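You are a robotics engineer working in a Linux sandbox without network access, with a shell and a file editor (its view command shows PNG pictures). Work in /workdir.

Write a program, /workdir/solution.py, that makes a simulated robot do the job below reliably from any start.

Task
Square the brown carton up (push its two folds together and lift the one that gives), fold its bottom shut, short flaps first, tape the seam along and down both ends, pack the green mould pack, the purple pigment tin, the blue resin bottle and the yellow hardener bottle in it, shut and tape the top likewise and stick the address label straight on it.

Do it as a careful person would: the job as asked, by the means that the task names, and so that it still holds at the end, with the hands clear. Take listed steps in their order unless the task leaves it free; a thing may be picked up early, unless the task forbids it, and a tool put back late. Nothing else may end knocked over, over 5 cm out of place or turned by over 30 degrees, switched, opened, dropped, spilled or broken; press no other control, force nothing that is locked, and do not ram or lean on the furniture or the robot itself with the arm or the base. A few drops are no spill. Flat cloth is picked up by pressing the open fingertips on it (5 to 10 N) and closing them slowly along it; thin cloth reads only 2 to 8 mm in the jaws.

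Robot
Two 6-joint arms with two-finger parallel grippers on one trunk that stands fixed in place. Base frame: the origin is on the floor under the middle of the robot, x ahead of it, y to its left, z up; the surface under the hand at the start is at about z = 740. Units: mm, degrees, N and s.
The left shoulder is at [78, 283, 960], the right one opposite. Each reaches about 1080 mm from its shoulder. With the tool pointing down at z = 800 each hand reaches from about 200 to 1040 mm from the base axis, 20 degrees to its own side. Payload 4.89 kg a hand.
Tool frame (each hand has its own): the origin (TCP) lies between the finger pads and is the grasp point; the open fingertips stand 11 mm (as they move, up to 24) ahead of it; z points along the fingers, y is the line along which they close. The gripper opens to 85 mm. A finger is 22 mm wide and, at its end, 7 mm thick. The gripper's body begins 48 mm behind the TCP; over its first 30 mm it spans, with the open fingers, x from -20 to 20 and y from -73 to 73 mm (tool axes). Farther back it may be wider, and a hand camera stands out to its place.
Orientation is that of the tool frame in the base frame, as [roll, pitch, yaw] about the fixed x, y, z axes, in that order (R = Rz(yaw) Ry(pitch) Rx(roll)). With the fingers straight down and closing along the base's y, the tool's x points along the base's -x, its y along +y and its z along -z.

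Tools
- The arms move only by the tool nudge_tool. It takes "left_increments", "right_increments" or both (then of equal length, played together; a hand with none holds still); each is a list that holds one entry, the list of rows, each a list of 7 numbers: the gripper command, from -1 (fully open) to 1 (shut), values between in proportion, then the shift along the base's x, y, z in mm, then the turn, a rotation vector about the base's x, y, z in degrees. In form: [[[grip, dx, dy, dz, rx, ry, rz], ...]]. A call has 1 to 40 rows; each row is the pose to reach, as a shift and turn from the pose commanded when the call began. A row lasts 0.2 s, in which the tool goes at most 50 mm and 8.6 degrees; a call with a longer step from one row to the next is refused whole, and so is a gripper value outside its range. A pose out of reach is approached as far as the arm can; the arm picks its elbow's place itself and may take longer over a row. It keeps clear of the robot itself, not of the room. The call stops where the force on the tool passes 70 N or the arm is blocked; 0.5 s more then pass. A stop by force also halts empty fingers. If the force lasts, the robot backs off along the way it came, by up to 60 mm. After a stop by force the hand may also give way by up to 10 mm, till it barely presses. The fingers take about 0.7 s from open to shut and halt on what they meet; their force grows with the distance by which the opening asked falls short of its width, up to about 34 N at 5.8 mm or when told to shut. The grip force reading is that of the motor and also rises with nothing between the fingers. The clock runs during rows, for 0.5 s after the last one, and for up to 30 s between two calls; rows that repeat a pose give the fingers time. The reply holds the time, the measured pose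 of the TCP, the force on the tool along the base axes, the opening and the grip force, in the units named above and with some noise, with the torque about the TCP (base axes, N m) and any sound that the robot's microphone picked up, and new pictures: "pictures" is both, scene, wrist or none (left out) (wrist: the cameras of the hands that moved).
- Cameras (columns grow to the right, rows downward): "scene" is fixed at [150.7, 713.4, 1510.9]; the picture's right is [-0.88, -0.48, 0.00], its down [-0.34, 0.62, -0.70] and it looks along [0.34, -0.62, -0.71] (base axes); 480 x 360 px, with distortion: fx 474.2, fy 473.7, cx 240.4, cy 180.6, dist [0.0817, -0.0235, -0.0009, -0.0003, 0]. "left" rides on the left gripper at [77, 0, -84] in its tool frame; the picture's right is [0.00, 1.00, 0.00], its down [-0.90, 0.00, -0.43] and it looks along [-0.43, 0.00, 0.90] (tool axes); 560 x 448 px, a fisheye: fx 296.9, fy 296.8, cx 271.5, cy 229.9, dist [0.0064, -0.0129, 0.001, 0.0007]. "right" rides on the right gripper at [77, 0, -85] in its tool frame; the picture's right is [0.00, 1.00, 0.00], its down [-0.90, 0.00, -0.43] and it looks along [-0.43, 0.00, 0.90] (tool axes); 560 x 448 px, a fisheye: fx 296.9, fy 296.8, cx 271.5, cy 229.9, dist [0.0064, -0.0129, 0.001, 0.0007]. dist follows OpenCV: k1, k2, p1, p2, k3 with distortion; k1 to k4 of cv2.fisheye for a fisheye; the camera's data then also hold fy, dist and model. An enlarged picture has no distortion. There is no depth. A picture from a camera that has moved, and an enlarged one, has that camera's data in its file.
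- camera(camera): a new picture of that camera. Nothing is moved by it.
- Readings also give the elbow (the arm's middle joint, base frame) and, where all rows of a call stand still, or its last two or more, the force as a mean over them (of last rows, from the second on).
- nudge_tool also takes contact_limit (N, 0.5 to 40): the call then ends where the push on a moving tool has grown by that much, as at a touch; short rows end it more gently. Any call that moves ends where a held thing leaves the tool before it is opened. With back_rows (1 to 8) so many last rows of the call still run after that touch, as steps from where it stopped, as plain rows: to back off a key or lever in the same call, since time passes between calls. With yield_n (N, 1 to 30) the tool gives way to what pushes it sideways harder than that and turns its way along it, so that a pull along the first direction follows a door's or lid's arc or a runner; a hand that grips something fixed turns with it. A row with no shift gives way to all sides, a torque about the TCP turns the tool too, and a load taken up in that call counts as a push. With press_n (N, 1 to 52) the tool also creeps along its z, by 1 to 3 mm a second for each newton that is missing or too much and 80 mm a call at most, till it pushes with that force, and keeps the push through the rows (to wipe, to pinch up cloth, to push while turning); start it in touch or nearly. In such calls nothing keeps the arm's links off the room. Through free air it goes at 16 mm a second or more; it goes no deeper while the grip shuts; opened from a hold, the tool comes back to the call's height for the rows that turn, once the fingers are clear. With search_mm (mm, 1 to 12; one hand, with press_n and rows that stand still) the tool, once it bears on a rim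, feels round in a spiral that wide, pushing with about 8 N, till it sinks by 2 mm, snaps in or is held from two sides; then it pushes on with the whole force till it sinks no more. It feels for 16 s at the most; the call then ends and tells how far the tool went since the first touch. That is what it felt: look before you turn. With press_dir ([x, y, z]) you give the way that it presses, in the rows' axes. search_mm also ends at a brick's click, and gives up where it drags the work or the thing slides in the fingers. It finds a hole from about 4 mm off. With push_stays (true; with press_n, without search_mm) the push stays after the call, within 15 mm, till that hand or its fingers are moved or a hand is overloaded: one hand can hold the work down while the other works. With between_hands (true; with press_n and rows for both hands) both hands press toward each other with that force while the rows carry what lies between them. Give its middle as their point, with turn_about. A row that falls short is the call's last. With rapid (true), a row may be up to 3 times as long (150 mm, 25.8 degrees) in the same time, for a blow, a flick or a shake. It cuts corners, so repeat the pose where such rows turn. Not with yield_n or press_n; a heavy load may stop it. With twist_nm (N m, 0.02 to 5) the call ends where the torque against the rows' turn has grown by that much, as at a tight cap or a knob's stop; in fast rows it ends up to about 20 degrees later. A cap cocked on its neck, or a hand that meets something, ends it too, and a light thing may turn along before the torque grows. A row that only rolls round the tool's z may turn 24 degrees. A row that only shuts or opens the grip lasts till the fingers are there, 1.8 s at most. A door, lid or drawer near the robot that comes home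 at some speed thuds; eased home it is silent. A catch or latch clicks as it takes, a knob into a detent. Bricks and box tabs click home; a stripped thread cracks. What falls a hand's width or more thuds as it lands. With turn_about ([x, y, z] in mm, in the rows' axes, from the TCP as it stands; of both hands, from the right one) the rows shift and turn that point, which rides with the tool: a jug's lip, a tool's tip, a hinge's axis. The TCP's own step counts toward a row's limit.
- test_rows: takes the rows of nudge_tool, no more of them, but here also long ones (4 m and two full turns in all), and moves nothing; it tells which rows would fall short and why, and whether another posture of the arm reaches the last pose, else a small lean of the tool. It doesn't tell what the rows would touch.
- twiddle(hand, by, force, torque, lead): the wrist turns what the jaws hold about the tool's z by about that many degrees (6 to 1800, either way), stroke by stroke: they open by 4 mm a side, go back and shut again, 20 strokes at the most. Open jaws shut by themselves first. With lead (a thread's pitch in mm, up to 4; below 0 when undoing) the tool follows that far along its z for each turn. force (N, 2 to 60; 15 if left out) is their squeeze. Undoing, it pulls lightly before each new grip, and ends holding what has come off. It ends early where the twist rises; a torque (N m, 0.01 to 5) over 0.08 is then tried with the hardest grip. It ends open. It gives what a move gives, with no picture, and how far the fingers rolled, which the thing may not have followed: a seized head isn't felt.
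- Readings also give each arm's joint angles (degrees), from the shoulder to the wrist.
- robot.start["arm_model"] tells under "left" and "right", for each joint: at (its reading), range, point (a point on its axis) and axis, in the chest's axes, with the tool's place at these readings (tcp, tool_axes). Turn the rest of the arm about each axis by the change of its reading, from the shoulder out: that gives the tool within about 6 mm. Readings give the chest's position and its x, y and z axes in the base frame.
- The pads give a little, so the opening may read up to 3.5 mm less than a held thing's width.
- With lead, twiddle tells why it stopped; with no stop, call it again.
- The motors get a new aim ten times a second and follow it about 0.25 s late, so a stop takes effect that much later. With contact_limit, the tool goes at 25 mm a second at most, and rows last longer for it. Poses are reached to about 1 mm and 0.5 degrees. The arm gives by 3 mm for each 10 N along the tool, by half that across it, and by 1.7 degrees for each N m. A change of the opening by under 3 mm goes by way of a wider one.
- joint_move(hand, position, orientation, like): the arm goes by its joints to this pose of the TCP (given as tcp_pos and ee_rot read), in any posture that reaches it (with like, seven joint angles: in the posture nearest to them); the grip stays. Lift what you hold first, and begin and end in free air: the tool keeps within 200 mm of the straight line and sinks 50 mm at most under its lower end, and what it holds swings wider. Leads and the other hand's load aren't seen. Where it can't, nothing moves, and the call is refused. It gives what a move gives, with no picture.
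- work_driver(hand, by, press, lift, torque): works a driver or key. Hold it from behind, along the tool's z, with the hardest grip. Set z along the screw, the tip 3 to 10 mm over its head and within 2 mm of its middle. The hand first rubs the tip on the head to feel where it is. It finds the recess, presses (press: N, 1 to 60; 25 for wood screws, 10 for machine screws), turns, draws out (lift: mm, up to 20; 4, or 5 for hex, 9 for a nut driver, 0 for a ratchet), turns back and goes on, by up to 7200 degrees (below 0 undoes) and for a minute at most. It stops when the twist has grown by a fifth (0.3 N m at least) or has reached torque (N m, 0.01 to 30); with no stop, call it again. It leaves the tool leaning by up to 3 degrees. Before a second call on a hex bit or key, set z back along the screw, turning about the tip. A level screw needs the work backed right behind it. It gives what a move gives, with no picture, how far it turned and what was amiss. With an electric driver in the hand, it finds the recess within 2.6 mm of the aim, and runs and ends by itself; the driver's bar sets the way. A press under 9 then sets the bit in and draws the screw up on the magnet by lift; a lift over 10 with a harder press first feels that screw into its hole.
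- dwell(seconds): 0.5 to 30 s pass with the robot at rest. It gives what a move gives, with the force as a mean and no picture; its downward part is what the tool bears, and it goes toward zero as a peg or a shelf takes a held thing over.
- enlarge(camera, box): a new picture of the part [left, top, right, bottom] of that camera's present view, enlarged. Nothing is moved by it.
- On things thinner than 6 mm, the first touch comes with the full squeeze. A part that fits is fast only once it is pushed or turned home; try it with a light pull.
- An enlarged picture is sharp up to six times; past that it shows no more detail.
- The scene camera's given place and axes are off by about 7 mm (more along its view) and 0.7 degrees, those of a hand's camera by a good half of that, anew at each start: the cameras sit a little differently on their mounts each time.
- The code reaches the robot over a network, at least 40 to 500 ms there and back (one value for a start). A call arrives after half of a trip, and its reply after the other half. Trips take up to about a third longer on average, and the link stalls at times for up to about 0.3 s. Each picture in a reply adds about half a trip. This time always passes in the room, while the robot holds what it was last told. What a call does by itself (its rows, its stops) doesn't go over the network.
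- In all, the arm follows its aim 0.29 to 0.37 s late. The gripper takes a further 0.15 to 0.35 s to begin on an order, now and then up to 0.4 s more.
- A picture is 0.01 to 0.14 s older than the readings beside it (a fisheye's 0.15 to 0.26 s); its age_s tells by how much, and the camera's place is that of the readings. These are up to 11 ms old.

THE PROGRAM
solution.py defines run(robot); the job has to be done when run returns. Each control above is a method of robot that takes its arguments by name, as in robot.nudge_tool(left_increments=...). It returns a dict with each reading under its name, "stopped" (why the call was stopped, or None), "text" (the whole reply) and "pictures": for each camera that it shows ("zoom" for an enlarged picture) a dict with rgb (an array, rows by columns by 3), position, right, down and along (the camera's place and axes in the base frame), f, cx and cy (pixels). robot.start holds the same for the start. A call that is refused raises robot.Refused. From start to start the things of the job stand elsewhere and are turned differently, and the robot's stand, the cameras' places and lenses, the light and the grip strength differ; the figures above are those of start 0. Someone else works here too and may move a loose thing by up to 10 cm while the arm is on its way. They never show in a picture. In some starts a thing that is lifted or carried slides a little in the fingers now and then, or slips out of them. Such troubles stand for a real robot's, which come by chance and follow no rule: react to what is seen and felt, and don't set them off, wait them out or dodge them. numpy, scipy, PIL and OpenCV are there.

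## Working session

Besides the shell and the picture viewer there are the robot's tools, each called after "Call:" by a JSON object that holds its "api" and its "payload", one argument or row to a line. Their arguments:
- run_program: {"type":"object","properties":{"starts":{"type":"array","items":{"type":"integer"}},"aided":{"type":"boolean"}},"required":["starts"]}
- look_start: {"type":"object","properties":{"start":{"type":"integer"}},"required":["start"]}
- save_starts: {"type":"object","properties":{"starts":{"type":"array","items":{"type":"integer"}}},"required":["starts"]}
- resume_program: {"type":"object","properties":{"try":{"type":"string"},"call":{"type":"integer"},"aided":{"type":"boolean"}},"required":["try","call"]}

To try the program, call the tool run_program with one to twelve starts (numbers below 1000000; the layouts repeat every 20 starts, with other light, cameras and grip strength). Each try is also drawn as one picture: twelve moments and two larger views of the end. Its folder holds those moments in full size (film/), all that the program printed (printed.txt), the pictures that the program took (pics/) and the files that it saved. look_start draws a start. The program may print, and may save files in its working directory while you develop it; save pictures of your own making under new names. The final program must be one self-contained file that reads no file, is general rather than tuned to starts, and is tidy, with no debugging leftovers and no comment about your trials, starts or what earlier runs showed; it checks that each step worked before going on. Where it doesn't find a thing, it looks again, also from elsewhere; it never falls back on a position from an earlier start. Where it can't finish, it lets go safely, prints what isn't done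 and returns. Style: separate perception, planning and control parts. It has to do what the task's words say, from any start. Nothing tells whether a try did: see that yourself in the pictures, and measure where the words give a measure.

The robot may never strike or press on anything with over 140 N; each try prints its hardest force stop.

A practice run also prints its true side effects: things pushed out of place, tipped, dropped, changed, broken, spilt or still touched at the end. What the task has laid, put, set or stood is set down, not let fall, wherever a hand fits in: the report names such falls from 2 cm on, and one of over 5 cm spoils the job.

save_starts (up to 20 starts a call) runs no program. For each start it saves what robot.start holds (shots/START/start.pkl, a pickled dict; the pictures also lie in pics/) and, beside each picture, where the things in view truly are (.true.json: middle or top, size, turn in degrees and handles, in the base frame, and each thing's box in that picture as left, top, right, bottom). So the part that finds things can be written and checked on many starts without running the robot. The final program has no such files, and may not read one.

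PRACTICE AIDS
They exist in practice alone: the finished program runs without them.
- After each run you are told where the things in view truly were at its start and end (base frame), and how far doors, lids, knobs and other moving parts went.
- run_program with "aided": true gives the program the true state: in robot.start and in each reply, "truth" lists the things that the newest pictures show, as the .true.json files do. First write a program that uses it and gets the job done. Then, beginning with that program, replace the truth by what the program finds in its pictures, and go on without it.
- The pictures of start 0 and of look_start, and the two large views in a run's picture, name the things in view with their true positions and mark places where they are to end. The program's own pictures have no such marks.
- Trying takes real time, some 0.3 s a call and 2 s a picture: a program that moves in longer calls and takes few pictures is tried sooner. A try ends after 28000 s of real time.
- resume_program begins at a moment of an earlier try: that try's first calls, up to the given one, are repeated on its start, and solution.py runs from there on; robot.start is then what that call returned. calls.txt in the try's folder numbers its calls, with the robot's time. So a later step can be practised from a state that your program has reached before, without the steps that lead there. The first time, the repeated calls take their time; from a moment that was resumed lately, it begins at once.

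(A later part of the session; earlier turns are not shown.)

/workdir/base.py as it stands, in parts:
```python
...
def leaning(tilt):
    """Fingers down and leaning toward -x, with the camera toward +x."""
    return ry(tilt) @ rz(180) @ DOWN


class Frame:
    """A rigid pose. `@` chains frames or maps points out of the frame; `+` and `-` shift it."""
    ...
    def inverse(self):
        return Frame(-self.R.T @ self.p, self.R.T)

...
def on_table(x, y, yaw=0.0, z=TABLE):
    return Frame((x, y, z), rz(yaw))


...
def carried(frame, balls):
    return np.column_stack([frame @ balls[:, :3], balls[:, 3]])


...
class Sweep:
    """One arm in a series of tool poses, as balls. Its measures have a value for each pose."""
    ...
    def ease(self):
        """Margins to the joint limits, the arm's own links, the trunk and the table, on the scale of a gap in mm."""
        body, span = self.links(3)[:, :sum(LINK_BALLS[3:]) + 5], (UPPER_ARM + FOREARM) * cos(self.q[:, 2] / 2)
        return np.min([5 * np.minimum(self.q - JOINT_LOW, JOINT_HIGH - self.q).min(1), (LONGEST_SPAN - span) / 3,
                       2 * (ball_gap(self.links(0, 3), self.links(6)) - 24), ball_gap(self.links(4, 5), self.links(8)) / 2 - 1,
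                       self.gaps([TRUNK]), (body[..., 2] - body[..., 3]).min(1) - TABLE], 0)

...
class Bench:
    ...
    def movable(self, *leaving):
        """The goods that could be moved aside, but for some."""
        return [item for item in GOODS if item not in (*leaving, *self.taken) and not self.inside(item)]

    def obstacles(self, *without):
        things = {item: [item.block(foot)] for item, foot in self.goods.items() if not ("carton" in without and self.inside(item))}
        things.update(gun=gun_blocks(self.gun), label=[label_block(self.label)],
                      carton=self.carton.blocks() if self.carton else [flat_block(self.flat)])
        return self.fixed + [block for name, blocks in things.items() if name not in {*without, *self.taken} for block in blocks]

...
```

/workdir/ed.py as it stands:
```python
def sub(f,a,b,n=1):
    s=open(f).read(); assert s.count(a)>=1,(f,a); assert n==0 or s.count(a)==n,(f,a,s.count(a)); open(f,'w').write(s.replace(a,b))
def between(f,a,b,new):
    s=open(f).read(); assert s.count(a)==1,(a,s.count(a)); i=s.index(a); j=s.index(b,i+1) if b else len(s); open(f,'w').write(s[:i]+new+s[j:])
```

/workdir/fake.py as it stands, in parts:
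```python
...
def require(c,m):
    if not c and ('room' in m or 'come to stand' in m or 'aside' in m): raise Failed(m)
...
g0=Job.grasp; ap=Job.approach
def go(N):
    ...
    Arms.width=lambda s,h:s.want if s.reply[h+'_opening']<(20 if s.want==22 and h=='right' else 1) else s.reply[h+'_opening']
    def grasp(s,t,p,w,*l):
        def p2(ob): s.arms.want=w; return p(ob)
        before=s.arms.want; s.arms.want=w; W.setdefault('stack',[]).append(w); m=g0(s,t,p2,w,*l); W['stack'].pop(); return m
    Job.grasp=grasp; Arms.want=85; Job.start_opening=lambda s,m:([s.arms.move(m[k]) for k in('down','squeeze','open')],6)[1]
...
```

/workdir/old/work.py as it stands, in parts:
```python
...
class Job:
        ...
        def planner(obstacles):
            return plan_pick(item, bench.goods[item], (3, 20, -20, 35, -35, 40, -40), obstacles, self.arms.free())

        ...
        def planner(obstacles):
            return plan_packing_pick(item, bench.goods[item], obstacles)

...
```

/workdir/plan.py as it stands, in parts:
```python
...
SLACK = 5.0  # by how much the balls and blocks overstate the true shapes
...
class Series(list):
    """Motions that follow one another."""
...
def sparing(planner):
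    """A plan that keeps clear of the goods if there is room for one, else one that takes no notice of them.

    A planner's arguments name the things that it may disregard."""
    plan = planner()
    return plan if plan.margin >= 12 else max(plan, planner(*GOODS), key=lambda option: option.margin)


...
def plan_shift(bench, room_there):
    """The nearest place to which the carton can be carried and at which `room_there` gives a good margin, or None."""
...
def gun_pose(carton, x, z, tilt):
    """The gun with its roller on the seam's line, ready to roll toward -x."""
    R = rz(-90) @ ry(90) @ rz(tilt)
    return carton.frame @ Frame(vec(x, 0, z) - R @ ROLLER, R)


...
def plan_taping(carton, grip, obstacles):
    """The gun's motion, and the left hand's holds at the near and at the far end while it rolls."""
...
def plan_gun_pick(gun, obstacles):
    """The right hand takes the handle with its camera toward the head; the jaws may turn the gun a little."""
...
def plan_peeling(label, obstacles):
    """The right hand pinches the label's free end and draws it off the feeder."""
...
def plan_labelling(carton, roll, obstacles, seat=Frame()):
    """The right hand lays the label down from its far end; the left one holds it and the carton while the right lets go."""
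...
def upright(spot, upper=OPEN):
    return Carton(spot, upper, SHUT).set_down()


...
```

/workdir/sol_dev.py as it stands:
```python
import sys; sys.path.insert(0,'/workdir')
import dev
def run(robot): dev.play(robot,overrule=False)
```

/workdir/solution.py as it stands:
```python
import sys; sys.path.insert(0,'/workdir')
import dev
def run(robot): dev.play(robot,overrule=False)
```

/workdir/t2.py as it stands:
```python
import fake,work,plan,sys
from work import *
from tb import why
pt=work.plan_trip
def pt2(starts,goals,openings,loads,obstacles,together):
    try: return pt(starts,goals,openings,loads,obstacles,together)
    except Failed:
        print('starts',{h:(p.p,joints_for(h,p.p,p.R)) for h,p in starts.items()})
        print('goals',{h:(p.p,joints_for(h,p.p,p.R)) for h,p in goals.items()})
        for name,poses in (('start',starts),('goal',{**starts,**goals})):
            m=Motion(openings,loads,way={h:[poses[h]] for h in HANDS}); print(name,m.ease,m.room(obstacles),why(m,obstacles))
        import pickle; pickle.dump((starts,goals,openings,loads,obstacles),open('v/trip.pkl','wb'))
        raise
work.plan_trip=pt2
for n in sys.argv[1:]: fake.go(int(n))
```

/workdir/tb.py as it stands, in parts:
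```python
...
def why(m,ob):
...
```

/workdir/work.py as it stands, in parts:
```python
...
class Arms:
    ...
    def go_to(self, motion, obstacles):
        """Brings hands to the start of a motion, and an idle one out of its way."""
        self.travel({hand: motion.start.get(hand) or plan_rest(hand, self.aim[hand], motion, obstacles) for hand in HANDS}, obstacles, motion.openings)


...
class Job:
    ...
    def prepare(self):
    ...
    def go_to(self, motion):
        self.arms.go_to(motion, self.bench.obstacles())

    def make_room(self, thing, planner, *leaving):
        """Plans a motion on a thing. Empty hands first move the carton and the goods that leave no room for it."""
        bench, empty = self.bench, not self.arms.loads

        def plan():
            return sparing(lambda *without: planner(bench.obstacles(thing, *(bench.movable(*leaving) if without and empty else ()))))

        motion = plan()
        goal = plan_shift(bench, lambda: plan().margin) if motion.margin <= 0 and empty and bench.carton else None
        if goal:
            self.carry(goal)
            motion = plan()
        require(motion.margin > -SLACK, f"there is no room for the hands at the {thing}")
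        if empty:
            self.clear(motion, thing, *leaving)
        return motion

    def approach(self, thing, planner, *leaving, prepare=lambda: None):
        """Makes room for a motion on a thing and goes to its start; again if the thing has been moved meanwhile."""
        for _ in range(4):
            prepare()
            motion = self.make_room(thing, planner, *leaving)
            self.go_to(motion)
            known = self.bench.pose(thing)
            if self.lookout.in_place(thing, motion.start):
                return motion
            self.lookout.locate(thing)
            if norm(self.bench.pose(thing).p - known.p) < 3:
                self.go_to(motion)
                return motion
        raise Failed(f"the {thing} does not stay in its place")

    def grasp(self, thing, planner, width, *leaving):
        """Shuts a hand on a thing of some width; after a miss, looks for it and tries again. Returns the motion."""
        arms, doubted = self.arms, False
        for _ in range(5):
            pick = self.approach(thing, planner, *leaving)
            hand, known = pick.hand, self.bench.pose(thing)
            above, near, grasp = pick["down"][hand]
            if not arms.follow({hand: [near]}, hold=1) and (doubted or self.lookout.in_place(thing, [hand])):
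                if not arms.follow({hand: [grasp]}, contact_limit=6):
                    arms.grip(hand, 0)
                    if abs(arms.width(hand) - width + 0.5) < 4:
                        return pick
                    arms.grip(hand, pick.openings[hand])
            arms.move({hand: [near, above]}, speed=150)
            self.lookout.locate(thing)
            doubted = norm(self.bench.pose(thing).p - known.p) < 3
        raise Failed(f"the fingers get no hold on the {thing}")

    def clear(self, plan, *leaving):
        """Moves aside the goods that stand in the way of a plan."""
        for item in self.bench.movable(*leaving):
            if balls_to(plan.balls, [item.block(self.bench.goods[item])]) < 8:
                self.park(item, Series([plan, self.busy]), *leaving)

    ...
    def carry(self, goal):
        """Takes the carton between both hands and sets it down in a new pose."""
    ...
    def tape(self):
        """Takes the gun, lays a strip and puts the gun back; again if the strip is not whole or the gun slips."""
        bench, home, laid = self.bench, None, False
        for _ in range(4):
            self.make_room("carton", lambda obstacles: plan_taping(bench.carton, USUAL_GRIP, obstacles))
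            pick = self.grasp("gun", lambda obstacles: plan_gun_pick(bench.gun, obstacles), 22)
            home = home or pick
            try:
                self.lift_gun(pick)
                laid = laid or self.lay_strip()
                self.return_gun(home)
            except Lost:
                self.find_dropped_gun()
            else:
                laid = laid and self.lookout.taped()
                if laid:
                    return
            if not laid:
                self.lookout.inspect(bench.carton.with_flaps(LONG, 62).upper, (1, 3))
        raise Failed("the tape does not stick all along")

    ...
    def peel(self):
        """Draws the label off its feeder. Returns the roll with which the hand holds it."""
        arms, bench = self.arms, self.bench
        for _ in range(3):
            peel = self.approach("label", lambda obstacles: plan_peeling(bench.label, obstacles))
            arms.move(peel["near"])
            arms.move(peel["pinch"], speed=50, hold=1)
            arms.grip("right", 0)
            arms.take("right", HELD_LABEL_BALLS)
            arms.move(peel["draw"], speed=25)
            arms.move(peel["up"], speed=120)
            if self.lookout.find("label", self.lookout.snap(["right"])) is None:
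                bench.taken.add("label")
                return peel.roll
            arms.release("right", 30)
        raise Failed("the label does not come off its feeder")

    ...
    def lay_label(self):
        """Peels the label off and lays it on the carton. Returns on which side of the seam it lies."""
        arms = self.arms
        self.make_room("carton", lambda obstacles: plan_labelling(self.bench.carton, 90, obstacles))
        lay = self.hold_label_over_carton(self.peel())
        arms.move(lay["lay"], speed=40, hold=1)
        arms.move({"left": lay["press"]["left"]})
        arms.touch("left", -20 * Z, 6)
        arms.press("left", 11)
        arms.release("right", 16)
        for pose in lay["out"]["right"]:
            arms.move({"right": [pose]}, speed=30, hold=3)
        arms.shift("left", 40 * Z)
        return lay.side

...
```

```bash
cd /workdir && cat > e1.py <<'EOF'
from ed import *
W='work.py'
between(W,'    def make_room(self, thing, planner, *leaving):','            self.go_to(motion)\n            known','''    def make_room(self, thing, planner, *leaving, then=None):
        """Plans a motion on a thing. Empty hands first move the carton and the goods that leave no room for it.

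        `then` plans what is done to the carton with the thing in the hand, which needs room as well."""
        bench, empty = self.bench, not self.arms.loads

        def planned(planner, *things):
            return sparing(lambda *without: planner(bench.obstacles(*things, *(bench.movable(*leaving) if without and empty else ()))))

        def plans():
            return Series([planned(planner, thing)] + ([planned(then, thing, "carton")] if then else []))

        series = plans()
        goal = plan_shift(bench, lambda: plans().margin) if series.margin <= 0 and empty and bench.carton else None
        if goal:
            self.carry(goal)
            series = plans()
        require(series.margin > -SLACK, f"there is no room for the hands at the {thing}")
        if empty:
            self.clear(series, thing, *leaving)
        return series[0]

    def approach(self, thing, planner, *leaving, prepare=lambda: None, then=None):
        """Makes room for a motion on a thing and goes to its start; again if the thing has been moved meanwhile."""
        for _ in range(4):
            prepare()
            motion = self.make_room(thing, planner, *leaving, then=then)
''')
sub(W,'def grasp(self, thing, planner, width, *leaving):','def grasp(self, thing, planner, width, *leaving, then=None):')
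sub(W,'pick = self.approach(thing, planner, *leaving)','pick = self.approach(thing, planner, *leaving, then=then)')
sub(W,'''            self.make_room("carton", lambda obstacles: plan_taping(bench.carton, USUAL_GRIP, obstacles))
            pick = self.grasp("gun", lambda obstacles: plan_gun_pick(bench.gun, obstacles), 22)
''','''            pick = self.grasp("gun", lambda obstacles: plan_gun_pick(bench.gun, obstacles), 22,
                              then=lambda obstacles: plan_taping(bench.carton, USUAL_GRIP, obstacles))
''')
sub(W,'''        self.make_room("carton", lambda obstacles: plan_labelling(self.bench.carton, 90, obstacles))
''','')
sub(W,'''            peel = self.approach("label", lambda obstacles: plan_peeling(bench.label, obstacles))
''','''            peel = self.approach("label", lambda obstacles: plan_peeling(bench.label, obstacles),
                                 then=lambda obstacles: plan_labelling(bench.carton, 90, obstacles))
''')
sub('fake.py','def grasp(s,t,p,w,*l):','def grasp(s,t,p,w,*l,**k):')
sub('fake.py','m=g0(s,t,p2,w,*l);','m=g0(s,t,p2,w,*l,**k);')
EOF
python3 e1.py; (OMP_NUM_THREADS=1 python3 t2.py 24 23 48 10 11 12 13 14 > v/o1.txt &  OMP_NUM_THREADS=1 python3 t2.py 53 55 16 17 18 19 0 7 > v/o2.txt; wait); cat v/o1.txt v/o2.txt | cut -c1-420
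```

```text
24 440,-20,-15 440,30,0 sim 825 calls 394 cpu 23 gr24 ye15 | ca10 | ca25 ca25 ca45 | ca26 ca45 | gu13 ca38 | ca36 ca27 | ca45 | gr14 | MOVED(pur [-26.  45.]) pu37 | bl8 | MOVED(yel [-25. -41.]) ye12 | ca26 ca45 | SHIFT[ 0. 20.] ca26 gu38 ca12 | la40 ca16 ca45 |
    gun [509.7 189.6 769. ] ['r lim153(j0@3/13) self497 fore99 trunk60 table64 | ob -8 [  4. 186.  65.] ball [435.  29. 992.  42.]']
23 515,5,0 515,30,0 sim 200 calls 85 cpu 15 pu21 | ca30 ca21 | ca21 ca24 | ca23 ca45 | MOVED(gun [  7. -73.]) SHIFTNone FAILED tape its bottom: there is no room for the hands at the gun ['tape:730', 'grasp:74', 'grasp:406', 'approach:85', 'approach:391', 'make_room:382', 'require:55']
48 415,55,0 490,55,0 sim 968 calls 467 cpu 15 bl27 ye35 | ca10 | ca25 ca45 | ca26 ca45 | gu41 ca38 | ca45 ca15 | ca24 | gr31 | pu9 | bl20 SLIP(blue up 668,185) bl22 SLIP(blue lies 531,165) SHIFT[-60. -60.] ca13 ye22 bl32 bl21 bl45 | MOVED(yel [-45. -51.]) ye45 | ca26 ca45 | MOVED(gun [74.  0.]) SHIFT[ 0. 40.] ca25 gu22 ca38 | la23 ca6 ca45 |
10 515,30,0 515,30,0 sim 815 calls 384 cpu 10 pu20 bl40 gr19 | ca42 ca26 | ca23 ca21 | ca26 ca45 | gu45 ca38 | ca34 ca17 | ca43 | gr12 | pu21 | bl23 | ye30 | ca26 ca45 | gu45 ca35 | la26 ca23 ca45 |
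11 565,30,15 565,30,0 sim 808 calls 376 cpu 15 gr28 pu45 bl26 | ca28 | ca33 ca29 | ca26 ca45 | gu21 ca15 | ca43 ca36 | ca45 | gr26 | pu26 | bl20 | ye22 | ca21 ca45 | gu26 ca38 | la24 ca24 ca45 |
12 515,30,0 515,30,0 sim 784 calls 368 cpu 9 gr27 ye21 | ca32 ca20 | ca31 ca21 | ca26 ca45 | gu45 ca22 | ca25 ca21 | ca45 | gr20 | pu29 | bl16 | ye21 | ca26 ca45 | gu45 ca38 | la41 ca23 ca45 |
13 540,130,15 515,180,15 sim 831 calls 398 cpu 34 gr35 pu20 bl23 ye45 | ca20 ca19 | ca18 ca27 | ca25 ca45 | gu17 ca22 | ca11 ca10 | ca45 | gr11 | pu24 | bl20 | ye45 | ca10 ca45 | gu19 ca33 | la10 ca45 ca45 |
14 490,105,0 490,80,0 sim 826 calls 392 cpu 24 gr22 pu23 bl36 ye45 | ca19 | ca45 ca39 | ca18 ca45 | gu20 ca38 | ca26 ca16 | ca44 | gr25 | pu23 | bl23 | ye20 | ca26 ca45 | gu20 ca32 | la38 ca14 ca45 |
53 540,130,15 515,180,15 sim 923 calls 443 cpu 37 MOVED(gre [ 67. -51.]) gr26 pu20 SLIP(purple up 495,-91) pu26 bl23 ye45 | ca23 ca26 | ca20 ca27 | ca24 ca45 | gu17 ca14 | ca12 ca13 | ca45 | gr11 | pu22 | MOVED(blu [34. 27.]) bl23 | ye12 SLIP(yellow lies 575,192 in) | SHIFT[-20. -40.] ca23 ca15 ca45 | gu19 ca38 | SHIFT[ 0. 40.] ca43 la10 ca45 ca45 |
55 515,30,0 515,30,0 sim 821 calls 384 cpu 17 gr25 | ca6 ca16 | ca7 ca19 ca34 | ca25 ca45 | gu38 ca38 | ca15 ca21 | ca33 | gr16 | MOVED(pur [ 57. -48.]) SHIFT[20. 20.] ca18 pu14 | bl28 | ye45 | ca26 ca25 | gu45 ca38 | la38 ca24 ca45 |
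16 565,30,15 565,30,0 sim 706 calls 330 cpu 3 | ca40 | ca38 ca29 | ca26 ca45 | gu30 ca15 | ca42 ca36 | ca45 | gr20 | pu21 | bl26 | ye23 | ca21 ca45 | gu45 ca38 | la27 ca24 ca45 |
17 465,30,0 465,30,0 sim 751 calls 352 cpu 6 ye33 | ca17 ca19 | ca26 ca38 | ca26 ca45 | gu41 ca38 | ca33 ca28 | ca45 | gr24 | pu8 | bl25 | ye20 | ca26 ca45 | gu45 ca18 | la39 ca15 ca45 |
18 515,80,0 515,130,0 sim 803 calls 380 cpu 9 gr23 bl23 | ca25 ca17 | ca24 ca34 | ca16 ca45 | gu14 !fixed-25@lift_gun:651 !fixed-19@lift_gun:652 !fixed-10@lift_gun:653 ca38 !fixed-19@return_gun:666 !fixed-26@return_gun:667 | ca30 ca30 | ca45 | ye27 gr28 | pu29 | bl38 | ye27 | ca13 ca45 | gu32 !fixed-25@lift_gun:651 !fixed-20@lift_gun:652 !fixed-10@lift_gun:653 ca23 !fixed-19@return_gun:666 !fixed-25@return_gun:667 | 
19 515,30,0 515,30,0 sim 778 calls 367 cpu 22 gr21 bl30 | ca20 ca21 | ca16 ca21 | ca26 ca45 | gu32 ca38 | ca30 ca17 | ca29 | gr14 | pu45 | bl32 | ye20 | ca26 ca40 | gu45 ca38 | la42 ca23 ca45 |
0 415,55,0 465,55,0 sim 799 calls 382 cpu 16 pu15 bl25 ye28 | ca45 ca15 | ca21 ca45 | ca26 ca45 | gu36 ca38 | ca25 ca17 | ca32 | gr31 | pu19 | bl23 | ye21 | ca26 ca27 | gu45 ca16 | la40 ca13 ca45 |
7 465,30,0 440,30,0 sim 737 calls 345 cpu 17 gr21 | ca16 | ca16 ca26 | ca26 ca45 | gu26 ca35 | ca18 ca22 | ca45 | gr22 | pu38 | bl20 | ye30 | ca22 ca45 | gu45 ca18 | la33 ca12 ca45 |
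```

```bash
cd /workdir && cat > t3.py <<'EOF'
import fake,work,plan,sys
from work import *
from tb import why
ps=plan.plan_shift
def ps2(bench,room):
    ob=bench.obstacles('carton','gun'); print(bench.carton.frame.p,bench.carton.frame.yaw,[(round(m.margin),why(m,ob)) for m in plan_taping(bench.carton,USUAL_GRIP,ob)])
    m=plan_gun_pick(bench.gun,bench.obstacles('gun')); print(m.margin)
    return ps(bench,room)
fake.plan_shift=ps2
fake.go(24)
EOF
OMP_NUM_THREADS=1 python3 t3.py
```

```text
[438.4  29.  792.8] 1.7540794439870149 [(24, 'l lim171(j2@2/16) self361 fore109 trunk60 table160 | r lim140(j4@0/16) self398 fore173 trunk60 table198 | mutual33 | ob 24 [ 14. 424. 330.] ball [649.  35. 866.  27.]'), (34, 'r lim17(j2@7/9) self79 fore121 trunk60 table173 | ob 139 clutter ball [ -38. -323.  960.   52.]'), (-21, 'l lim258(j0@0/23) self464 fore119 trunk60 table161 | r lim6(j2@0/23) self-10 fore105 trunk46 table101 | mutual19 | ob 112 clutter ball [ 172. -288.  921.   42.]')]
45
24 440,-20,-15 440,30,0 sim 825 calls 394 cpu 21 gr24 ye15 | ca10 | ca25 ca25 ca45 | ca26 ca45 | gu13 ca38 | ca36 ca27 | ca45 | gr14 | MOVED(pur [-26.  45.]) pu37 | bl8 | MOVED(yel [-25. -41.]) ye12 | ca26 ca45 | SHIFT[ 0. 20.] ca26 gu38 ca12 | la40 ca16 ca45 |
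```

```bash
cd /workdir && cat > t3.py <<'EOF'
from work import *
wall=END+ROLLER_RADIUS
for g in (32,35.5,39):
  grip=Frame(USUAL_GRIP.p,leaning(-g)); load=carried(grip.inverse(),GUN_BALLS)
  for spot in ((438,29,2),(465,30,0),(490,80,0),(515,30,0)):
    c=upright(on_table(*spot),SHUT)
    def e(x,z,t): return round(2*Sweep('right',[gun_pose(c,x,z,t)@grip],22,load).ease()[0])
    print(g,spot,'off1',[e(-wall-d,-3,t) for d,t in((30,45),(20,45),(20,40),(20,50))],'off2',[e(-wall-d,z,t) for d,z,t in((40,70,45),(25,70,45),(25,70,35),(25,70,52),(20,40,45),(15,90,45))],'cut',[e(-wall,-3,t) for t in (54,44,33,28)],'hop',[e(-116,z,54) for z in (58,33)],'edge',e(-92,65,54))
EOF
OMP_NUM_THREADS=1 python3 t3.py
```

```text
32 (438, 29, 2) off1 [1, 4, 8, -46] off2 [17, 20, 53, 9, 9, 36] cut [-63, 13, 38, 57] hop [9, -15] edge 17
32 (465, 30, 0) off1 [30, 34, 38, 29] off2 [43, 48, 80, 36, 38, 62] cut [12, 44, 69, 88] hop [37, 37] edge 46
32 (490, 80, 0) off1 [120, 120, 120, 111] off2 [120, 120, 120, 118, 120, 120] cut [76, 120, 120, 120] hop [120, 120] edge 120
32 (515, 30, 0) off1 [54, 60, 70, 56] off2 [63, 72, 113, 53, 64, 88] cut [68, 75, 110, 120] hop [58, 58] edge 74
35.5 (438, 29, 2) off1 [9, 11, 16, -2] off2 [30, 33, 67, 21, 20, 49] cut [-27, 19, 45, 65] hop [19, 17] edge 26
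35.5 (465, 30, 0) off1 [37, 40, 45, 41] off2 [55, 59, 92, 47, 47, 74] cut [45, 49, 75, 95] hop [46, 44] edge 54
35.5 (490, 80, 0) off1 [118, 120, 120, 112] off2 [116, 120, 120, 108, 120, 120] cut [93, 120, 120, 120] hop [110, 110] edge 117
35.5 (515, 30, 0) off1 [58, 63, 74, 59] off2 [72, 80, 120, 61, 70, 97] cut [70, 78, 115, 120] hop [64, 62] edge 78
39 (438, 29, 2) off1 [19, 21, 26, 23] off2 [45, 47, 82, 35, 32, 63] cut [18, 28, 55, 76] hop [31, 28] edge 37
39 (465, 30, 0) off1 [46, 48, 54, 49] off2 [69, 72, 107, 59, 59, 88] cut [58, 56, 84, 105] hop [57, 54] edge 64
39 (490, 80, 0) off1 [109, 111, 120, 102] off2 [106, 110, 120, 97, 111, 113] cut [101, 118, 120, 120] hop [100, 100] edge 107
39 (515, 30, 0) off1 [64, 69, 81, 65] off2 [84, 91, 120, 71, 79, 108] cut [75, 83, 120, 120] hop [72, 69] edge 85
```

```bash
cd /workdir; cp sol_dev.py solution.py; python3 -c "import dev"
```

```text
(no output)
```

Call:
{"api": "run_program", "payload": {
  "starts": [50,51,52,53,54,56],
  "aided": true
}}

```text
start 50: the program ran to its end; ended at 932 s after 407 calls; force stops 0; side effects: none; picture: runs/052_start50/film.png
truly, at the start (base frame, mm): brown carton middle [474.0, 111.0, 742.0], turned -87.0 degrees; green mould pack middle [665.0, -31.0, 761.0], turned 99.0 degrees; brown carton inside top [429.0, 109.0, 808.0], turned -87.0 degrees; purple pigment tin middle [328.0, -104.0, 756.0], turned 121.0 degrees; blue resin bottle middle [314.0, -23.0, 780.0], turned -163.0 degrees; yellow hardener bottle middle [409.0, -216.0, 775.0], turned 91.0 degrees; address label middle [644.0, -118.0, 815.0], turned -94.0 degrees; carton leaflet middle [818.0, 193.0, 873.0], turned -91.0 degrees; upper cottage storey middle [485.0, -258.0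, 767.0], turned -110.0 degrees; light switch rocker middle [936.0, 150.0, 1193.0], turned to 7.0 degrees (shut -7.0, open 7.0); red tape gun middle [471.0, 333.0, 769.0], turned -5.0 degrees; red cottage roof middle [582.0, -288.0, 771.0], turned -90.0 degrees; lower cottage storey middle [407.0, -303.0, 763.0], turned -75.0 degrees; label feeder middle [723.0, -123.0, 808.0], turned -94.0 degrees; brown carton left top flap middle [552.0, 146.0, 748.0], turned to 0.0 degrees (shut 90.0, open 0.0); brown carton back wall middle [481.0, -18.0, 750.0], turned to 178.0 degrees (shut 90.0, open 0.0)
truly, at the end (base frame, mm): brown carton middle [517.0, 99.0, 792.0], turned 0.0 degrees; address label middle [518.0, -1.0, 845.0], turned -88.0 degrees; brown carton front top flap middle [517.0, 66.0, 843.0], turned to 90.4 degrees (shut 90.0, open 0.0); brown carton back top flap middle [522.0, -2.0, 843.0], turned to 90.4 degrees (shut 90.0, open 0.0); brown carton right top flap middle [583.0, 30.0, 838.0], turned to 92.4 degrees (shut 90.0, open 0.0); brown carton left top flap middle [455.0, 33.0, 838.0], turned to 92.8 degrees (shut 90.0, open 0.0); brown carton back wall middle [522.0, -35.0, 792.0], turned to 92.5 degrees (shut 90.0, open 0.0); brown carton right wall middle [616.0, 31.0, 792.0], turned to 87.5 degrees (shut 90.0, open 0.0); brown carton left wall middle [422.0, 32.0, 792.0], turned to 87.5 degrees (shut 90.0, open 0.0); carton leaflet middle [818.0, 193.0, 873.0], turned -91.0 degrees; upper cottage storey middle [485.0, -258.0, 767.0], turned -110.0 degrees; red tape gun middle [472.0, 333.0, 769.0], turned -5.0 degrees; red turret top middle [332.0, -243.0, 754.0], turned -90.0 degrees; lower cottage storey middle [407.0, -303.0, 763.0], turned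 -75.0 degrees; label feeder middle [723.0, -123.0, 808.0], turned -94.0 degrees; red cottage roof middle [582.0, -288.0, 771.0], turned -90.0 degrees
truly, parts that move: light switch rocker turns from -7 (shut) to 7 (open) degrees: 7 at the start, 7 to 7 on the way, 7 at the end; brown carton left top flap turns from 90 (shut) to 0 (open) degrees: 0 at the start, 0 to 154 on the way, 92.8 at the end; brown carton back wall turns from 90 (shut) to 0 (open) degrees: 178 at the start, 45 to 178 on the way, 92.5 at the end; brown carton left bottom flap turns from 90 (shut) to 0 (open) degrees: 0 at the start, 0 to 155.7 on the way, 89.6 at the end; brown carton left wall turns from 90 (shut) to 0 (open) degrees: 2 at the start, 2 to 135 on the way, 87.5 at the end; brown carton front top flap turns from 90 (shut) to 0 (open) degrees: 0 at the start, -109.3 to 90.5 on the way, 90.4 at the end; brown carton back top flap turns from 90 (shut) to 0 (open) degrees: 0 at the start, -107 to 90.5 on the way, 90.4 at the end; brown carton back bottom flap turns from 90 (shut) to 0 (open) degrees: 0 at the start, 0 to 90.5 on the way, 90 at the end
ALL DONE
clock 928.1 calls 405

start 51: the program ran to its end; ended at 671 s after 277 calls; force stops 0; side effects: kit resin was dropped, not set down; blue resin bottle was let fall 8 cm into its place; picture: runs/052_start51/film.png
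truly, at the start (base frame, mm): brown carton middle [679.0, 92.0, 742.0], turned -82.0 degrees; green mould pack middle [701.0, -196.0, 761.0], turned -93.0 degrees; brown carton inside top [635.0, 86.0, 808.0], turned -82.0 degrees; purple pigment tin middle [490.0, -50.0, 756.0], turned 116.0 degrees; blue resin bottle middle [796.0, -151.0, 780.0], turned 6.0 degrees; yellow hardener bottle middle [842.0, 118.0, 775.0], turned -129.0 degrees; address label middle [904.0, 32.0, 815.0], turned -67.0 degrees; light switch rocker middle [909.0, 414.0, 1193.0], turned to 7.0 degrees (shut -7.0, open 7.0); carton leaflet middle [824.0, 345.0, 873.0], turned -45.0 degrees; brown carton right bottom flap middle [623.0, -78.0, 744.0], turned to -0.0 degrees (shut 90.0, open 0.0); brown carton back bottom flap middle [614.0, -48.0, 750.0], turned to 0.0 degrees (shut 90.0, open 0.0); red tape gun middle [476.0, 239.0, 769.0], turned 49.0 degrees; brown carton left wall middle [675.0, 122.0, 748.0], turned to 2.0 degrees (shut 90.0, open 0.0); brown carton left top flap middle [754.0, 133.0, 748.0], turned to 0.0 degrees (shut 90.0, open 0.0); brown carton right wall middle [702.0, -66.0, 744.0], turned to 2.0 degrees (shut 90.0, open 0.0); brown carton back wall middle [697.0, -36.0, 750.0], turned to 178.0 degrees (shut 90.0, open 0.0)
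truly, at the end (base frame, mm): brown carton middle [570.0, 104.0, 792.0], turned -3.0 degrees; green mould pack middle [567.0, 2.0, 767.0], turned -94.0 degrees; brown carton inside top [566.0, 37.0, 748.0], turned -3.0 degrees; purple pigment tin middle [515.0, 52.0, 763.0], turned -174.0 degrees; blue resin bottle middle [745.0, -245.0, 759.0], turned -56.0 degrees; yellow hardener bottle middle [842.0, 118.0, 775.0], turned -129.0 degrees; address label middle [904.0, 32.0, 815.0], turned -67.0 degrees; brown carton left top flap middle [473.0, 43.0, 872.0], turned to 0.1 degrees (shut 90.0, open 0.0); brown carton front top flap middle [572.0, 132.0, 861.0], turned to -57.2 degrees (shut 90.0, open 0.0); brown carton right top flap middle [666.0, 32.0, 872.0], turned to 0.0 degrees (shut 90.0, open 0.0); brown carton back top flap middle [568.0, -57.0, 862.0], turned to -54.7 degrees (shut 90.0, open 0.0); brown carton back wall middle [569.0, -30.0, 792.0], turned to 93.0 degrees (shut 90.0, open 0.0); brown carton left wall middle [473.0, 43.0, 792.0], turned to 87.0 degrees (shut 90.0, open 0.0); brown carton right wall middle [666.0, 32.0, 792.0], turned to 87.0 degrees (shut 90.0, open 0.0); brown carton front bottom flap middle [568.0, 71.0, 742.0], turned to 90.4 degrees (shut 90.0, open 0.0); brown carton left bottom flap middle [506.0, 42.0, 746.0], turned to 90.0 degrees (shut 90.0, open 0.0)
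truly, parts that move: light switch rocker turns from -7 (shut) to 7 (open) degrees: 7 at the start, 7 to 7 on the way, 7 at the end; brown carton right bottom flap turns from 90 (shut) to 0 (open) degrees: -0 at the start, -0 to 152.1 on the way, 90.2 at the end; brown carton back bottom flap turns from 90 (shut) to 0 (open) degrees: 0 at the start, 0 to 90.4 on the way, 90.2 at the end; brown carton left wall turns from 90 (shut) to 0 (open) degrees: 2 at the start, 2 to 135 on the way, 87 at the end; brown carton left top flap turns from 90 (shut) to 0 (open) degrees: 0 at the start, 0 to 0.1 on the way, 0.1 at the end; brown carton right wall turns from 90 (shut) to 0 (open) degrees: 2 at the start, 2 to 135 on the way, 87 at the end; brown carton back wall turns from 90 (shut) to 0 (open) degrees: 178 at the start, 45 to 178 on the way, 93 at the end; brown carton left bottom flap turns from 90 (shut) to 0 (open) degrees: 0 at the start, 0 to 157.4 on the way, 90 at the end
FAILED pack the blue resin bottle Failed('there is no room for the hands at the blue resin bottle')
clock 659.8 calls 275

start 52: the program ran to its end; ended at 967 s after 412 calls; force stops 0; side effects: parcel label is still touched; picture: runs/052_start52/film.png
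truly, at the start (base frame, mm): brown carton middle [544.0, 123.0, 742.0], turned -108.0 degrees; green mould pack middle [430.0, -161.0, 761.0], turned 30.0 degrees; brown carton inside top [502.0, 137.0, 808.0], turned -108.0 degrees; purple pigment tin middle [315.0, -61.0, 756.0], turned -83.0 degrees; blue resin bottle middle [350.0, 60.0, 780.0], turned -162.0 degrees; yellow hardener bottle middle [573.0, -186.0, 775.0], turned -161.0 degrees; address label middle [663.0, -141.0, 815.0], turned -80.0 degrees; upper cottage storey middle [485.0, -258.0, 767.0], turned -110.0 degrees; brown carton left wall middle [553.0, 152.0, 748.0], turned to 2.0 degrees (shut 90.0, open 0.0); carton leaflet middle [818.0, 196.0, 873.0], turned -90.0 degrees; brown carton left top flap middle [629.0, 127.0, 748.0], turned to 0.0 degrees (shut 90.0, open 0.0); red cottage roof middle [582.0, -288.0, 771.0], turned -90.0 degrees; brown carton back top flap middle [583.0, -27.0, 750.0], turned to 0.0 degrees (shut 90.0, open 0.0); brown carton right wall middle [494.0, -29.0, 744.0], turned to 2.0 degrees (shut 90.0, open 0.0); brown carton left bottom flap middle [478.0, 177.0, 748.0], turned to 0.0 degrees (shut 90.0, open 0.0); brown carton back wall middle [503.0, 0.0, 750.0], turned to 178.0 degrees (shut 90.0, open 0.0)
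truly, at the end (base frame, mm): brown carton middle [492.0, 99.0, 792.0], turned -2.0 degrees; address label middle [477.0, -77.0, 1023.0], turned -90.0 degrees; brown carton back top flap middle [494.0, -2.0, 843.0], turned to 90.4 degrees (shut 90.0, open 0.0); brown carton front top flap middle [490.0, 66.0, 843.0], turned to 90.4 degrees (shut 90.0, open 0.0); brown carton right top flap middle [556.0, 28.0, 838.0], turned to 92.7 degrees (shut 90.0, open 0.0); brown carton left top flap middle [428.0, 36.0, 838.0], turned to 92.6 degrees (shut 90.0, open 0.0); brown carton back wall middle [492.0, -35.0, 792.0], turned to 93.0 degrees (shut 90.0, open 0.0); brown carton right wall middle [589.0, 28.0, 792.0], turned to 87.0 degrees (shut 90.0, open 0.0); brown carton left wall middle [395.0, 36.0, 792.0], turned to 87.0 degrees (shut 90.0, open 0.0); upper cottage storey middle [485.0, -258.0, 767.0], turned -110.0 degrees; red tape gun middle [421.0, 327.0, 769.0], turned -3.0 degrees; red cottage roof middle [582.0, -288.0, 771.0], turned -90.0 degrees; lower cottage storey middle [407.0, -303.0, 763.0], turned -75.0 degrees; label feeder middle [742.0, -127.0, 808.0], turned -80.0 degrees; red turret top middle [332.0, -243.0, 754.0], turned -90.0 degrees; carton leaflet middle [818.0, 196.0, 873.0], turned -90.0 degrees
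truly, parts that move: brown carton left wall turns from 90 (shut) to 0 (open) degrees: 2 at the start, 2 to 134.8 on the way, 87 at the end; brown carton left top flap turns from 90 (shut) to 0 (open) degrees: 0 at the start, 0 to 153.8 on the way, 92.6 at the end; brown carton back top flap turns from 90 (shut) to 0 (open) degrees: 0 at the start, -105.9 to 90.4 on the way, 90.4 at the end; brown carton right wall turns from 90 (shut) to 0 (open) degrees: 2 at the start, 2 to 90.8 on the way, 87 at the end; brown carton left bottom flap turns from 90 (shut) to 0 (open) degrees: 0 at the start, 0 to 160.3 on the way, 89.6 at the end; brown carton back wall turns from 90 (shut) to 0 (open) degrees: 178 at the start, 45.2 to 178 on the way, 93 at the end; light switch rocker turns from -7 (shut) to 7 (open) degrees: 7 at the start, 7 to 7 on the way, 7 at the end; brown carton front bottom flap turns from 90 (shut) to 0 (open) degrees: 0 at the start, -1.2 to 90.5 on the way, 90 at the end
FAILED stick the label on Failed('no picture shows the label on the carton')
clock 963.0 calls 410

start 53: the program ran to its end; ended at 1170 s after 439 calls; force stops 0; side effects: none; picture: runs/052_start53/film.png
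truly, at the start (base frame, mm): brown carton middle [522.0, 211.0, 742.0], turned -84.0 degrees; green mould pack middle [367.0, -32.0, 761.0], turned -60.0 degrees; brown carton inside top [478.0, 206.0, 808.0], turned -84.0 degrees; purple pigment tin middle [537.0, -66.0, 756.0], turned 101.0 degrees; blue resin bottle middle [347.0, 164.0, 780.0], turned -3.0 degrees; yellow hardener bottle middle [350.0, 107.0, 775.0], turned -133.0 degrees; address label middle [676.0, -18.0, 815.0], turned -119.0 degrees; upper cottage storey middle [535.0, -158.0, 767.0], turned -110.0 degrees; red cottage roof middle [632.0, -188.0, 771.0], turned -90.0 degrees; label feeder middle [746.0, -56.0, 808.0], turned -119.0 degrees; brown carton back wall middle [535.0, 82.0, 750.0], turned to 178.0 degrees (shut 90.0, open 0.0); lower cottage storey middle [457.0, -203.0, 763.0], turned -75.0 degrees; brown carton back top flap middle [619.0, 90.0, 750.0], turned to 0.0 degrees (shut 90.0, open 0.0); brown carton back bottom flap middle [452.0, 73.0, 750.0], turned to 0.0 degrees (shut 90.0, open 0.0); red turret top middle [382.0, -143.0, 754.0], turned -90.0 degrees; red tape gun middle [558.0, 433.0, 769.0], turned 5.0 degrees
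truly, at the end (base frame, mm): brown carton middle [501.0, 238.0, 792.0], turned 16.0 degrees; address label middle [530.0, 143.0, 845.0], turned -73.0 degrees; brown carton right top flap middle [583.0, 191.0, 839.0], turned to 90.9 degrees (shut 90.0, open 0.0); brown carton left top flap middle [460.0, 157.0, 838.0], turned to 92.8 degrees (shut 90.0, open 0.0); brown carton back top flap middle [533.0, 142.0, 843.0], turned to 90.4 degrees (shut 90.0, open 0.0); brown carton front top flap middle [510.0, 206.0, 843.0], turned to 90.4 degrees (shut 90.0, open 0.0); brown carton right wall middle [614.0, 201.0, 792.0], turned to 88.1 degrees (shut 90.0, open 0.0); brown carton left wall middle [428.0, 147.0, 792.0], turned to 88.1 degrees (shut 90.0, open 0.0); brown carton back wall middle [542.0, 110.0, 792.0], turned to 91.9 degrees (shut 90.0, open 0.0); red tape gun middle [560.0, 435.0, 769.0], turned 6.0 degrees; carton leaflet middle [843.0, 279.0, 873.0], turned -90.0 degrees; red turret top middle [382.0, -143.0, 754.0], turned -90.0 degrees; upper cottage storey middle [535.0, -158.0, 767.0], turned -110.0 degrees; lower cottage storey middle [457.0, -203.0, 763.0], turned -75.0 degrees; light switch rocker middle [986.0, 250.0, 1193.0], turned to 7.0 degrees (shut -7.0, open 7.0); label feeder middle [746.0, -56.0, 808.0], turned -119.0 degrees
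truly, parts that move: brown carton back wall turns from 90 (shut) to 0 (open) degrees: 178 at the start, 45.4 to 178 on the way, 91.9 at the end; brown carton back top flap turns from 90 (shut) to 0 (open) degrees: 0 at the start, -110.7 to 90.4 on the way, 90.4 at the end; brown carton back bottom flap turns from 90 (shut) to 0 (open) degrees: 0 at the start, 0 to 90.6 on the way, 90 at the end; brown carton left top flap turns from 90 (shut) to 0 (open) degrees: 0 at the start, 0 to 154 on the way, 92.8 at the end; brown carton left bottom flap turns from 90 (shut) to 0 (open) degrees: 0 at the start, 0 to 149.1 on the way, 89.6 at the end; brown carton front bottom flap turns from 90 (shut) to 0 (open) degrees: 0 at the start, -1.2 to 90.5 on the way, 90 at the end; brown carton left wall turns from 90 (shut) to 0 (open) degrees: 2 at the start, 2 to 134.6 on the way, 88.1 at the end; brown carton front top flap turns from 90 (shut) to 0 (open) degrees: 0 at the start, -105.3 to 90.5 on the way, 90.4 at the end
ALL DONE
clock 1164.7 calls 437

start 54: the program ran to its end; ended at 919 s after 411 calls; force stops 0; side effects: none; picture: runs/052_start54/film.png
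truly, at the start (base frame, mm): brown carton middle [392.0, 197.0, 742.0], turned -113.0 degrees; green mould pack middle [351.0, -91.0, 761.0], turned -99.0 degrees; brown carton inside top [351.0, 215.0, 808.0], turned -113.0 degrees; purple pigment tin middle [252.0, -48.0, 756.0], turned 139.0 degrees; blue resin bottle middle [477.0, -74.0, 780.0], turned 87.0 degrees; yellow hardener bottle middle [601.0, 67.0, 775.0], turned 38.0 degrees; address label middle [619.0, -78.0, 815.0], turned -91.0 degrees; red tape gun middle [502.0, 434.0, 769.0], turned -2.0 degrees; label feeder middle [699.0, -80.0, 808.0], turned -91.0 degrees; red cottage roof middle [532.0, -188.0, 771.0], turned -90.0 degrees; upper cottage storey middle [435.0, -158.0, 767.0], turned -110.0 degrees; brown carton back top flap middle [418.0, 45.0, 750.0], turned to 0.0 degrees (shut 90.0, open 0.0); carton leaflet middle [786.0, 257.0, 873.0], turned -90.0 degrees; lower cottage storey middle [357.0, -203.0, 763.0], turned -75.0 degrees; door lever middle [922.0, 711.0, 1021.0], turned to -0.0 degrees (shut 0.0, open 40.0); brown carton front top flap middle [469.0, 164.0, 742.0], turned to 0.0 degrees (shut 90.0, open 0.0)
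truly, at the end (base frame, mm): brown carton middle [518.0, 166.0, 792.0], turned 1.0 degrees; address label middle [519.0, 66.0, 845.0], turned -89.0 degrees; brown carton back top flap middle [518.0, 65.0, 843.0], turned to 90.5 degrees (shut 90.0, open 0.0); brown carton front top flap middle [518.0, 133.0, 843.0], turned to 90.5 degrees (shut 90.0, open 0.0); brown carton left top flap middle [455.0, 98.0, 838.0], turned to 92.6 degrees (shut 90.0, open 0.0); brown carton right top flap middle [582.0, 100.0, 837.0], turned to 93.6 degrees (shut 90.0, open 0.0); brown carton back wall middle [519.0, 32.0, 792.0], turned to 89.8 degrees (shut 90.0, open 0.0); brown carton left wall middle [421.0, 98.0, 792.0], turned to 90.2 degrees (shut 90.0, open 0.0); brown carton right wall middle [615.0, 100.0, 792.0], turned to 90.2 degrees (shut 90.0, open 0.0); carton leaflet middle [786.0, 257.0, 873.0], turned -90.0 degrees; light switch rocker middle [886.0, 250.0, 1193.0], turned to 7.0 degrees (shut -7.0, open 7.0); upper cottage storey middle [435.0, -158.0, 767.0], turned -110.0 degrees; red cottage roof middle [532.0, -188.0, 771.0], turned -90.0 degrees; lower cottage storey middle [357.0, -203.0, 763.0], turned -75.0 degrees; red turret top middle [282.0, -143.0, 754.0], turned -90.0 degrees; red tape gun middle [502.0, 436.0, 769.0], turned -2.0 degrees
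truly, parts that move: brown carton back top flap turns from 90 (shut) to 0 (open) degrees: 0 at the start, -111.3 to 90.6 on the way, 90.5 at the end; door lever turns from 0 (shut) to 40 (open) degrees: -0 at the start, -0 to -0 on the way, -0 at the end; brown carton front top flap turns from 90 (shut) to 0 (open) degrees: 0 at the start, -106.1 to 90.6 on the way, 90.5 at the end; brown carton left wall turns from 90 (shut) to 0 (open) degrees: 2 at the start, 2 to 134.7 on the way, 90.2 at the end; brown carton left bottom flap turns from 90 (shut) to 0 (open) degrees: 0 at the start, 0 to 157.4 on the way, 89.6 at the end; brown carton left top flap turns from 90 (shut) to 0 (open) degrees: 0 at the start, 0 to 153.6 on the way, 92.6 at the end; brown carton front bottom flap turns from 90 (shut) to 0 (open) degrees: 0 at the start, -1.3 to 90.7 on the way, 90 at the end; light switch rocker turns from -7 (shut) to 7 (open) degrees: 7 at the start, 7 to 7 on the way, 7 at the end
ALL DONE
clock 915.5 calls 409

start 56: the program ran to its end; ended at 822 s after 363 calls; force stops 0; side effects: none; picture: runs/052_start56/film.png
truly, at the start (base frame, mm): green mould pack middle [725.0, -134.0, 761.0], turned -34.0 degrees; brown carton inside top [594.0, 123.0, 808.0], turned -105.0 degrees; purple pigment tin middle [662.0, -194.0, 756.0], turned 132.0 degrees; blue resin bottle middle [781.0, -10.0, 780.0], turned -19.0 degrees; yellow hardener bottle middle [725.0, -269.0, 775.0], turned 35.0 degrees; address label middle [896.0, 44.0, 815.0], turned -36.0 degrees; red turret top middle [760.0, -220.0, 754.0], turned -45.0 degrees; battery tea light middle [810.0, -284.0, 757.0], turned -45.0 degrees; lower cottage storey middle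 [856.0, -209.0, 763.0], turned -30.0 degrees; fir tree middle [872.0, -339.0, 773.0], turned -45.0 degrees; brown carton right top flap middle [673.0, -64.0, 744.0], turned to -0.0 degrees (shut 90.0, open 0.0); brown carton left wall middle [645.0, 141.0, 748.0], turned to 2.0 degrees (shut 90.0, open 0.0); brown carton left bottom flap middle [568.0, 162.0, 748.0], turned to 0.0 degrees (shut 90.0, open 0.0); brown carton back top flap middle [684.0, -36.0, 750.0], turned to 0.0 degrees (shut 90.0, open 0.0); red tape gun middle [527.0, 334.0, 769.0], turned 34.0 degrees; brown carton right wall middle [596.0, -43.0, 744.0], turned to 2.0 degrees (shut 90.0, open 0.0)
truly, at the end (base frame, mm): brown carton middle [565.0, 103.0, 792.0], turned -2.0 degrees; address label middle [562.0, 5.0, 845.0], turned -91.0 degrees; brown carton back top flap middle [568.0, 3.0, 843.0], turned to 90.4 degrees (shut 90.0, open 0.0); brown carton front top flap middle [564.0, 70.0, 843.0], turned to 90.4 degrees (shut 90.0, open 0.0); brown carton left top flap middle [502.0, 40.0, 838.0], turned to 92.6 degrees (shut 90.0, open 0.0); brown carton right top flap middle [630.0, 33.0, 837.0], turned to 93.2 degrees (shut 90.0, open 0.0); brown carton back wall middle [567.0, -30.0, 792.0], turned to 93.0 degrees (shut 90.0, open 0.0); brown carton left wall middle [469.0, 40.0, 792.0], turned to 87.0 degrees (shut 90.0, open 0.0); brown carton right wall middle [663.0, 33.0, 792.0], turned to 87.0 degrees (shut 90.0, open 0.0); red tape gun middle [527.0, 335.0, 769.0], turned 34.0 degrees; carton leaflet middle [833.0, 419.0, 873.0], turned -45.0 degrees; label feeder middle [939.0, 104.0, 808.0], turned -36.0 degrees; red turret top middle [760.0, -220.0, 754.0], turned -45.0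 degrees
truly, parts that move: brown carton right top flap turns from 90 (shut) to 0 (open) degrees: -0 at the start, -0 to 154.8 on the way, 93.2 at the end; brown carton left wall turns from 90 (shut) to 0 (open) degrees: 2 at the start, 2 to 134.8 on the way, 87 at the end; brown carton left bottom flap turns from 90 (shut) to 0 (open) degrees: 0 at the start, 0 to 163.3 on the way, 89.6 at the end; brown carton back top flap turns from 90 (shut) to 0 (open) degrees: 0 at the start, -106.2 to 90.5 on the way, 90.4 at the end; brown carton right wall turns from 90 (shut) to 0 (open) degrees: 2 at the start, 2 to 89.5 on the way, 87 at the end; brown carton left top flap turns from 90 (shut) to 0 (open) degrees: 0 at the start, 0 to 153.8 on the way, 92.6 at the end; brown carton front bottom flap turns from 90 (shut) to 0 (open) degrees: 0 at the start, -0.2 to 90.6 on the way, 90 at the end; brown carton front top flap turns from 90 (shut) to 0 (open) degrees: 0 at the start, -112.2 to 90.4 on the way, 90.4 at the end
ALL DONE
clock 818.0 calls 361
```

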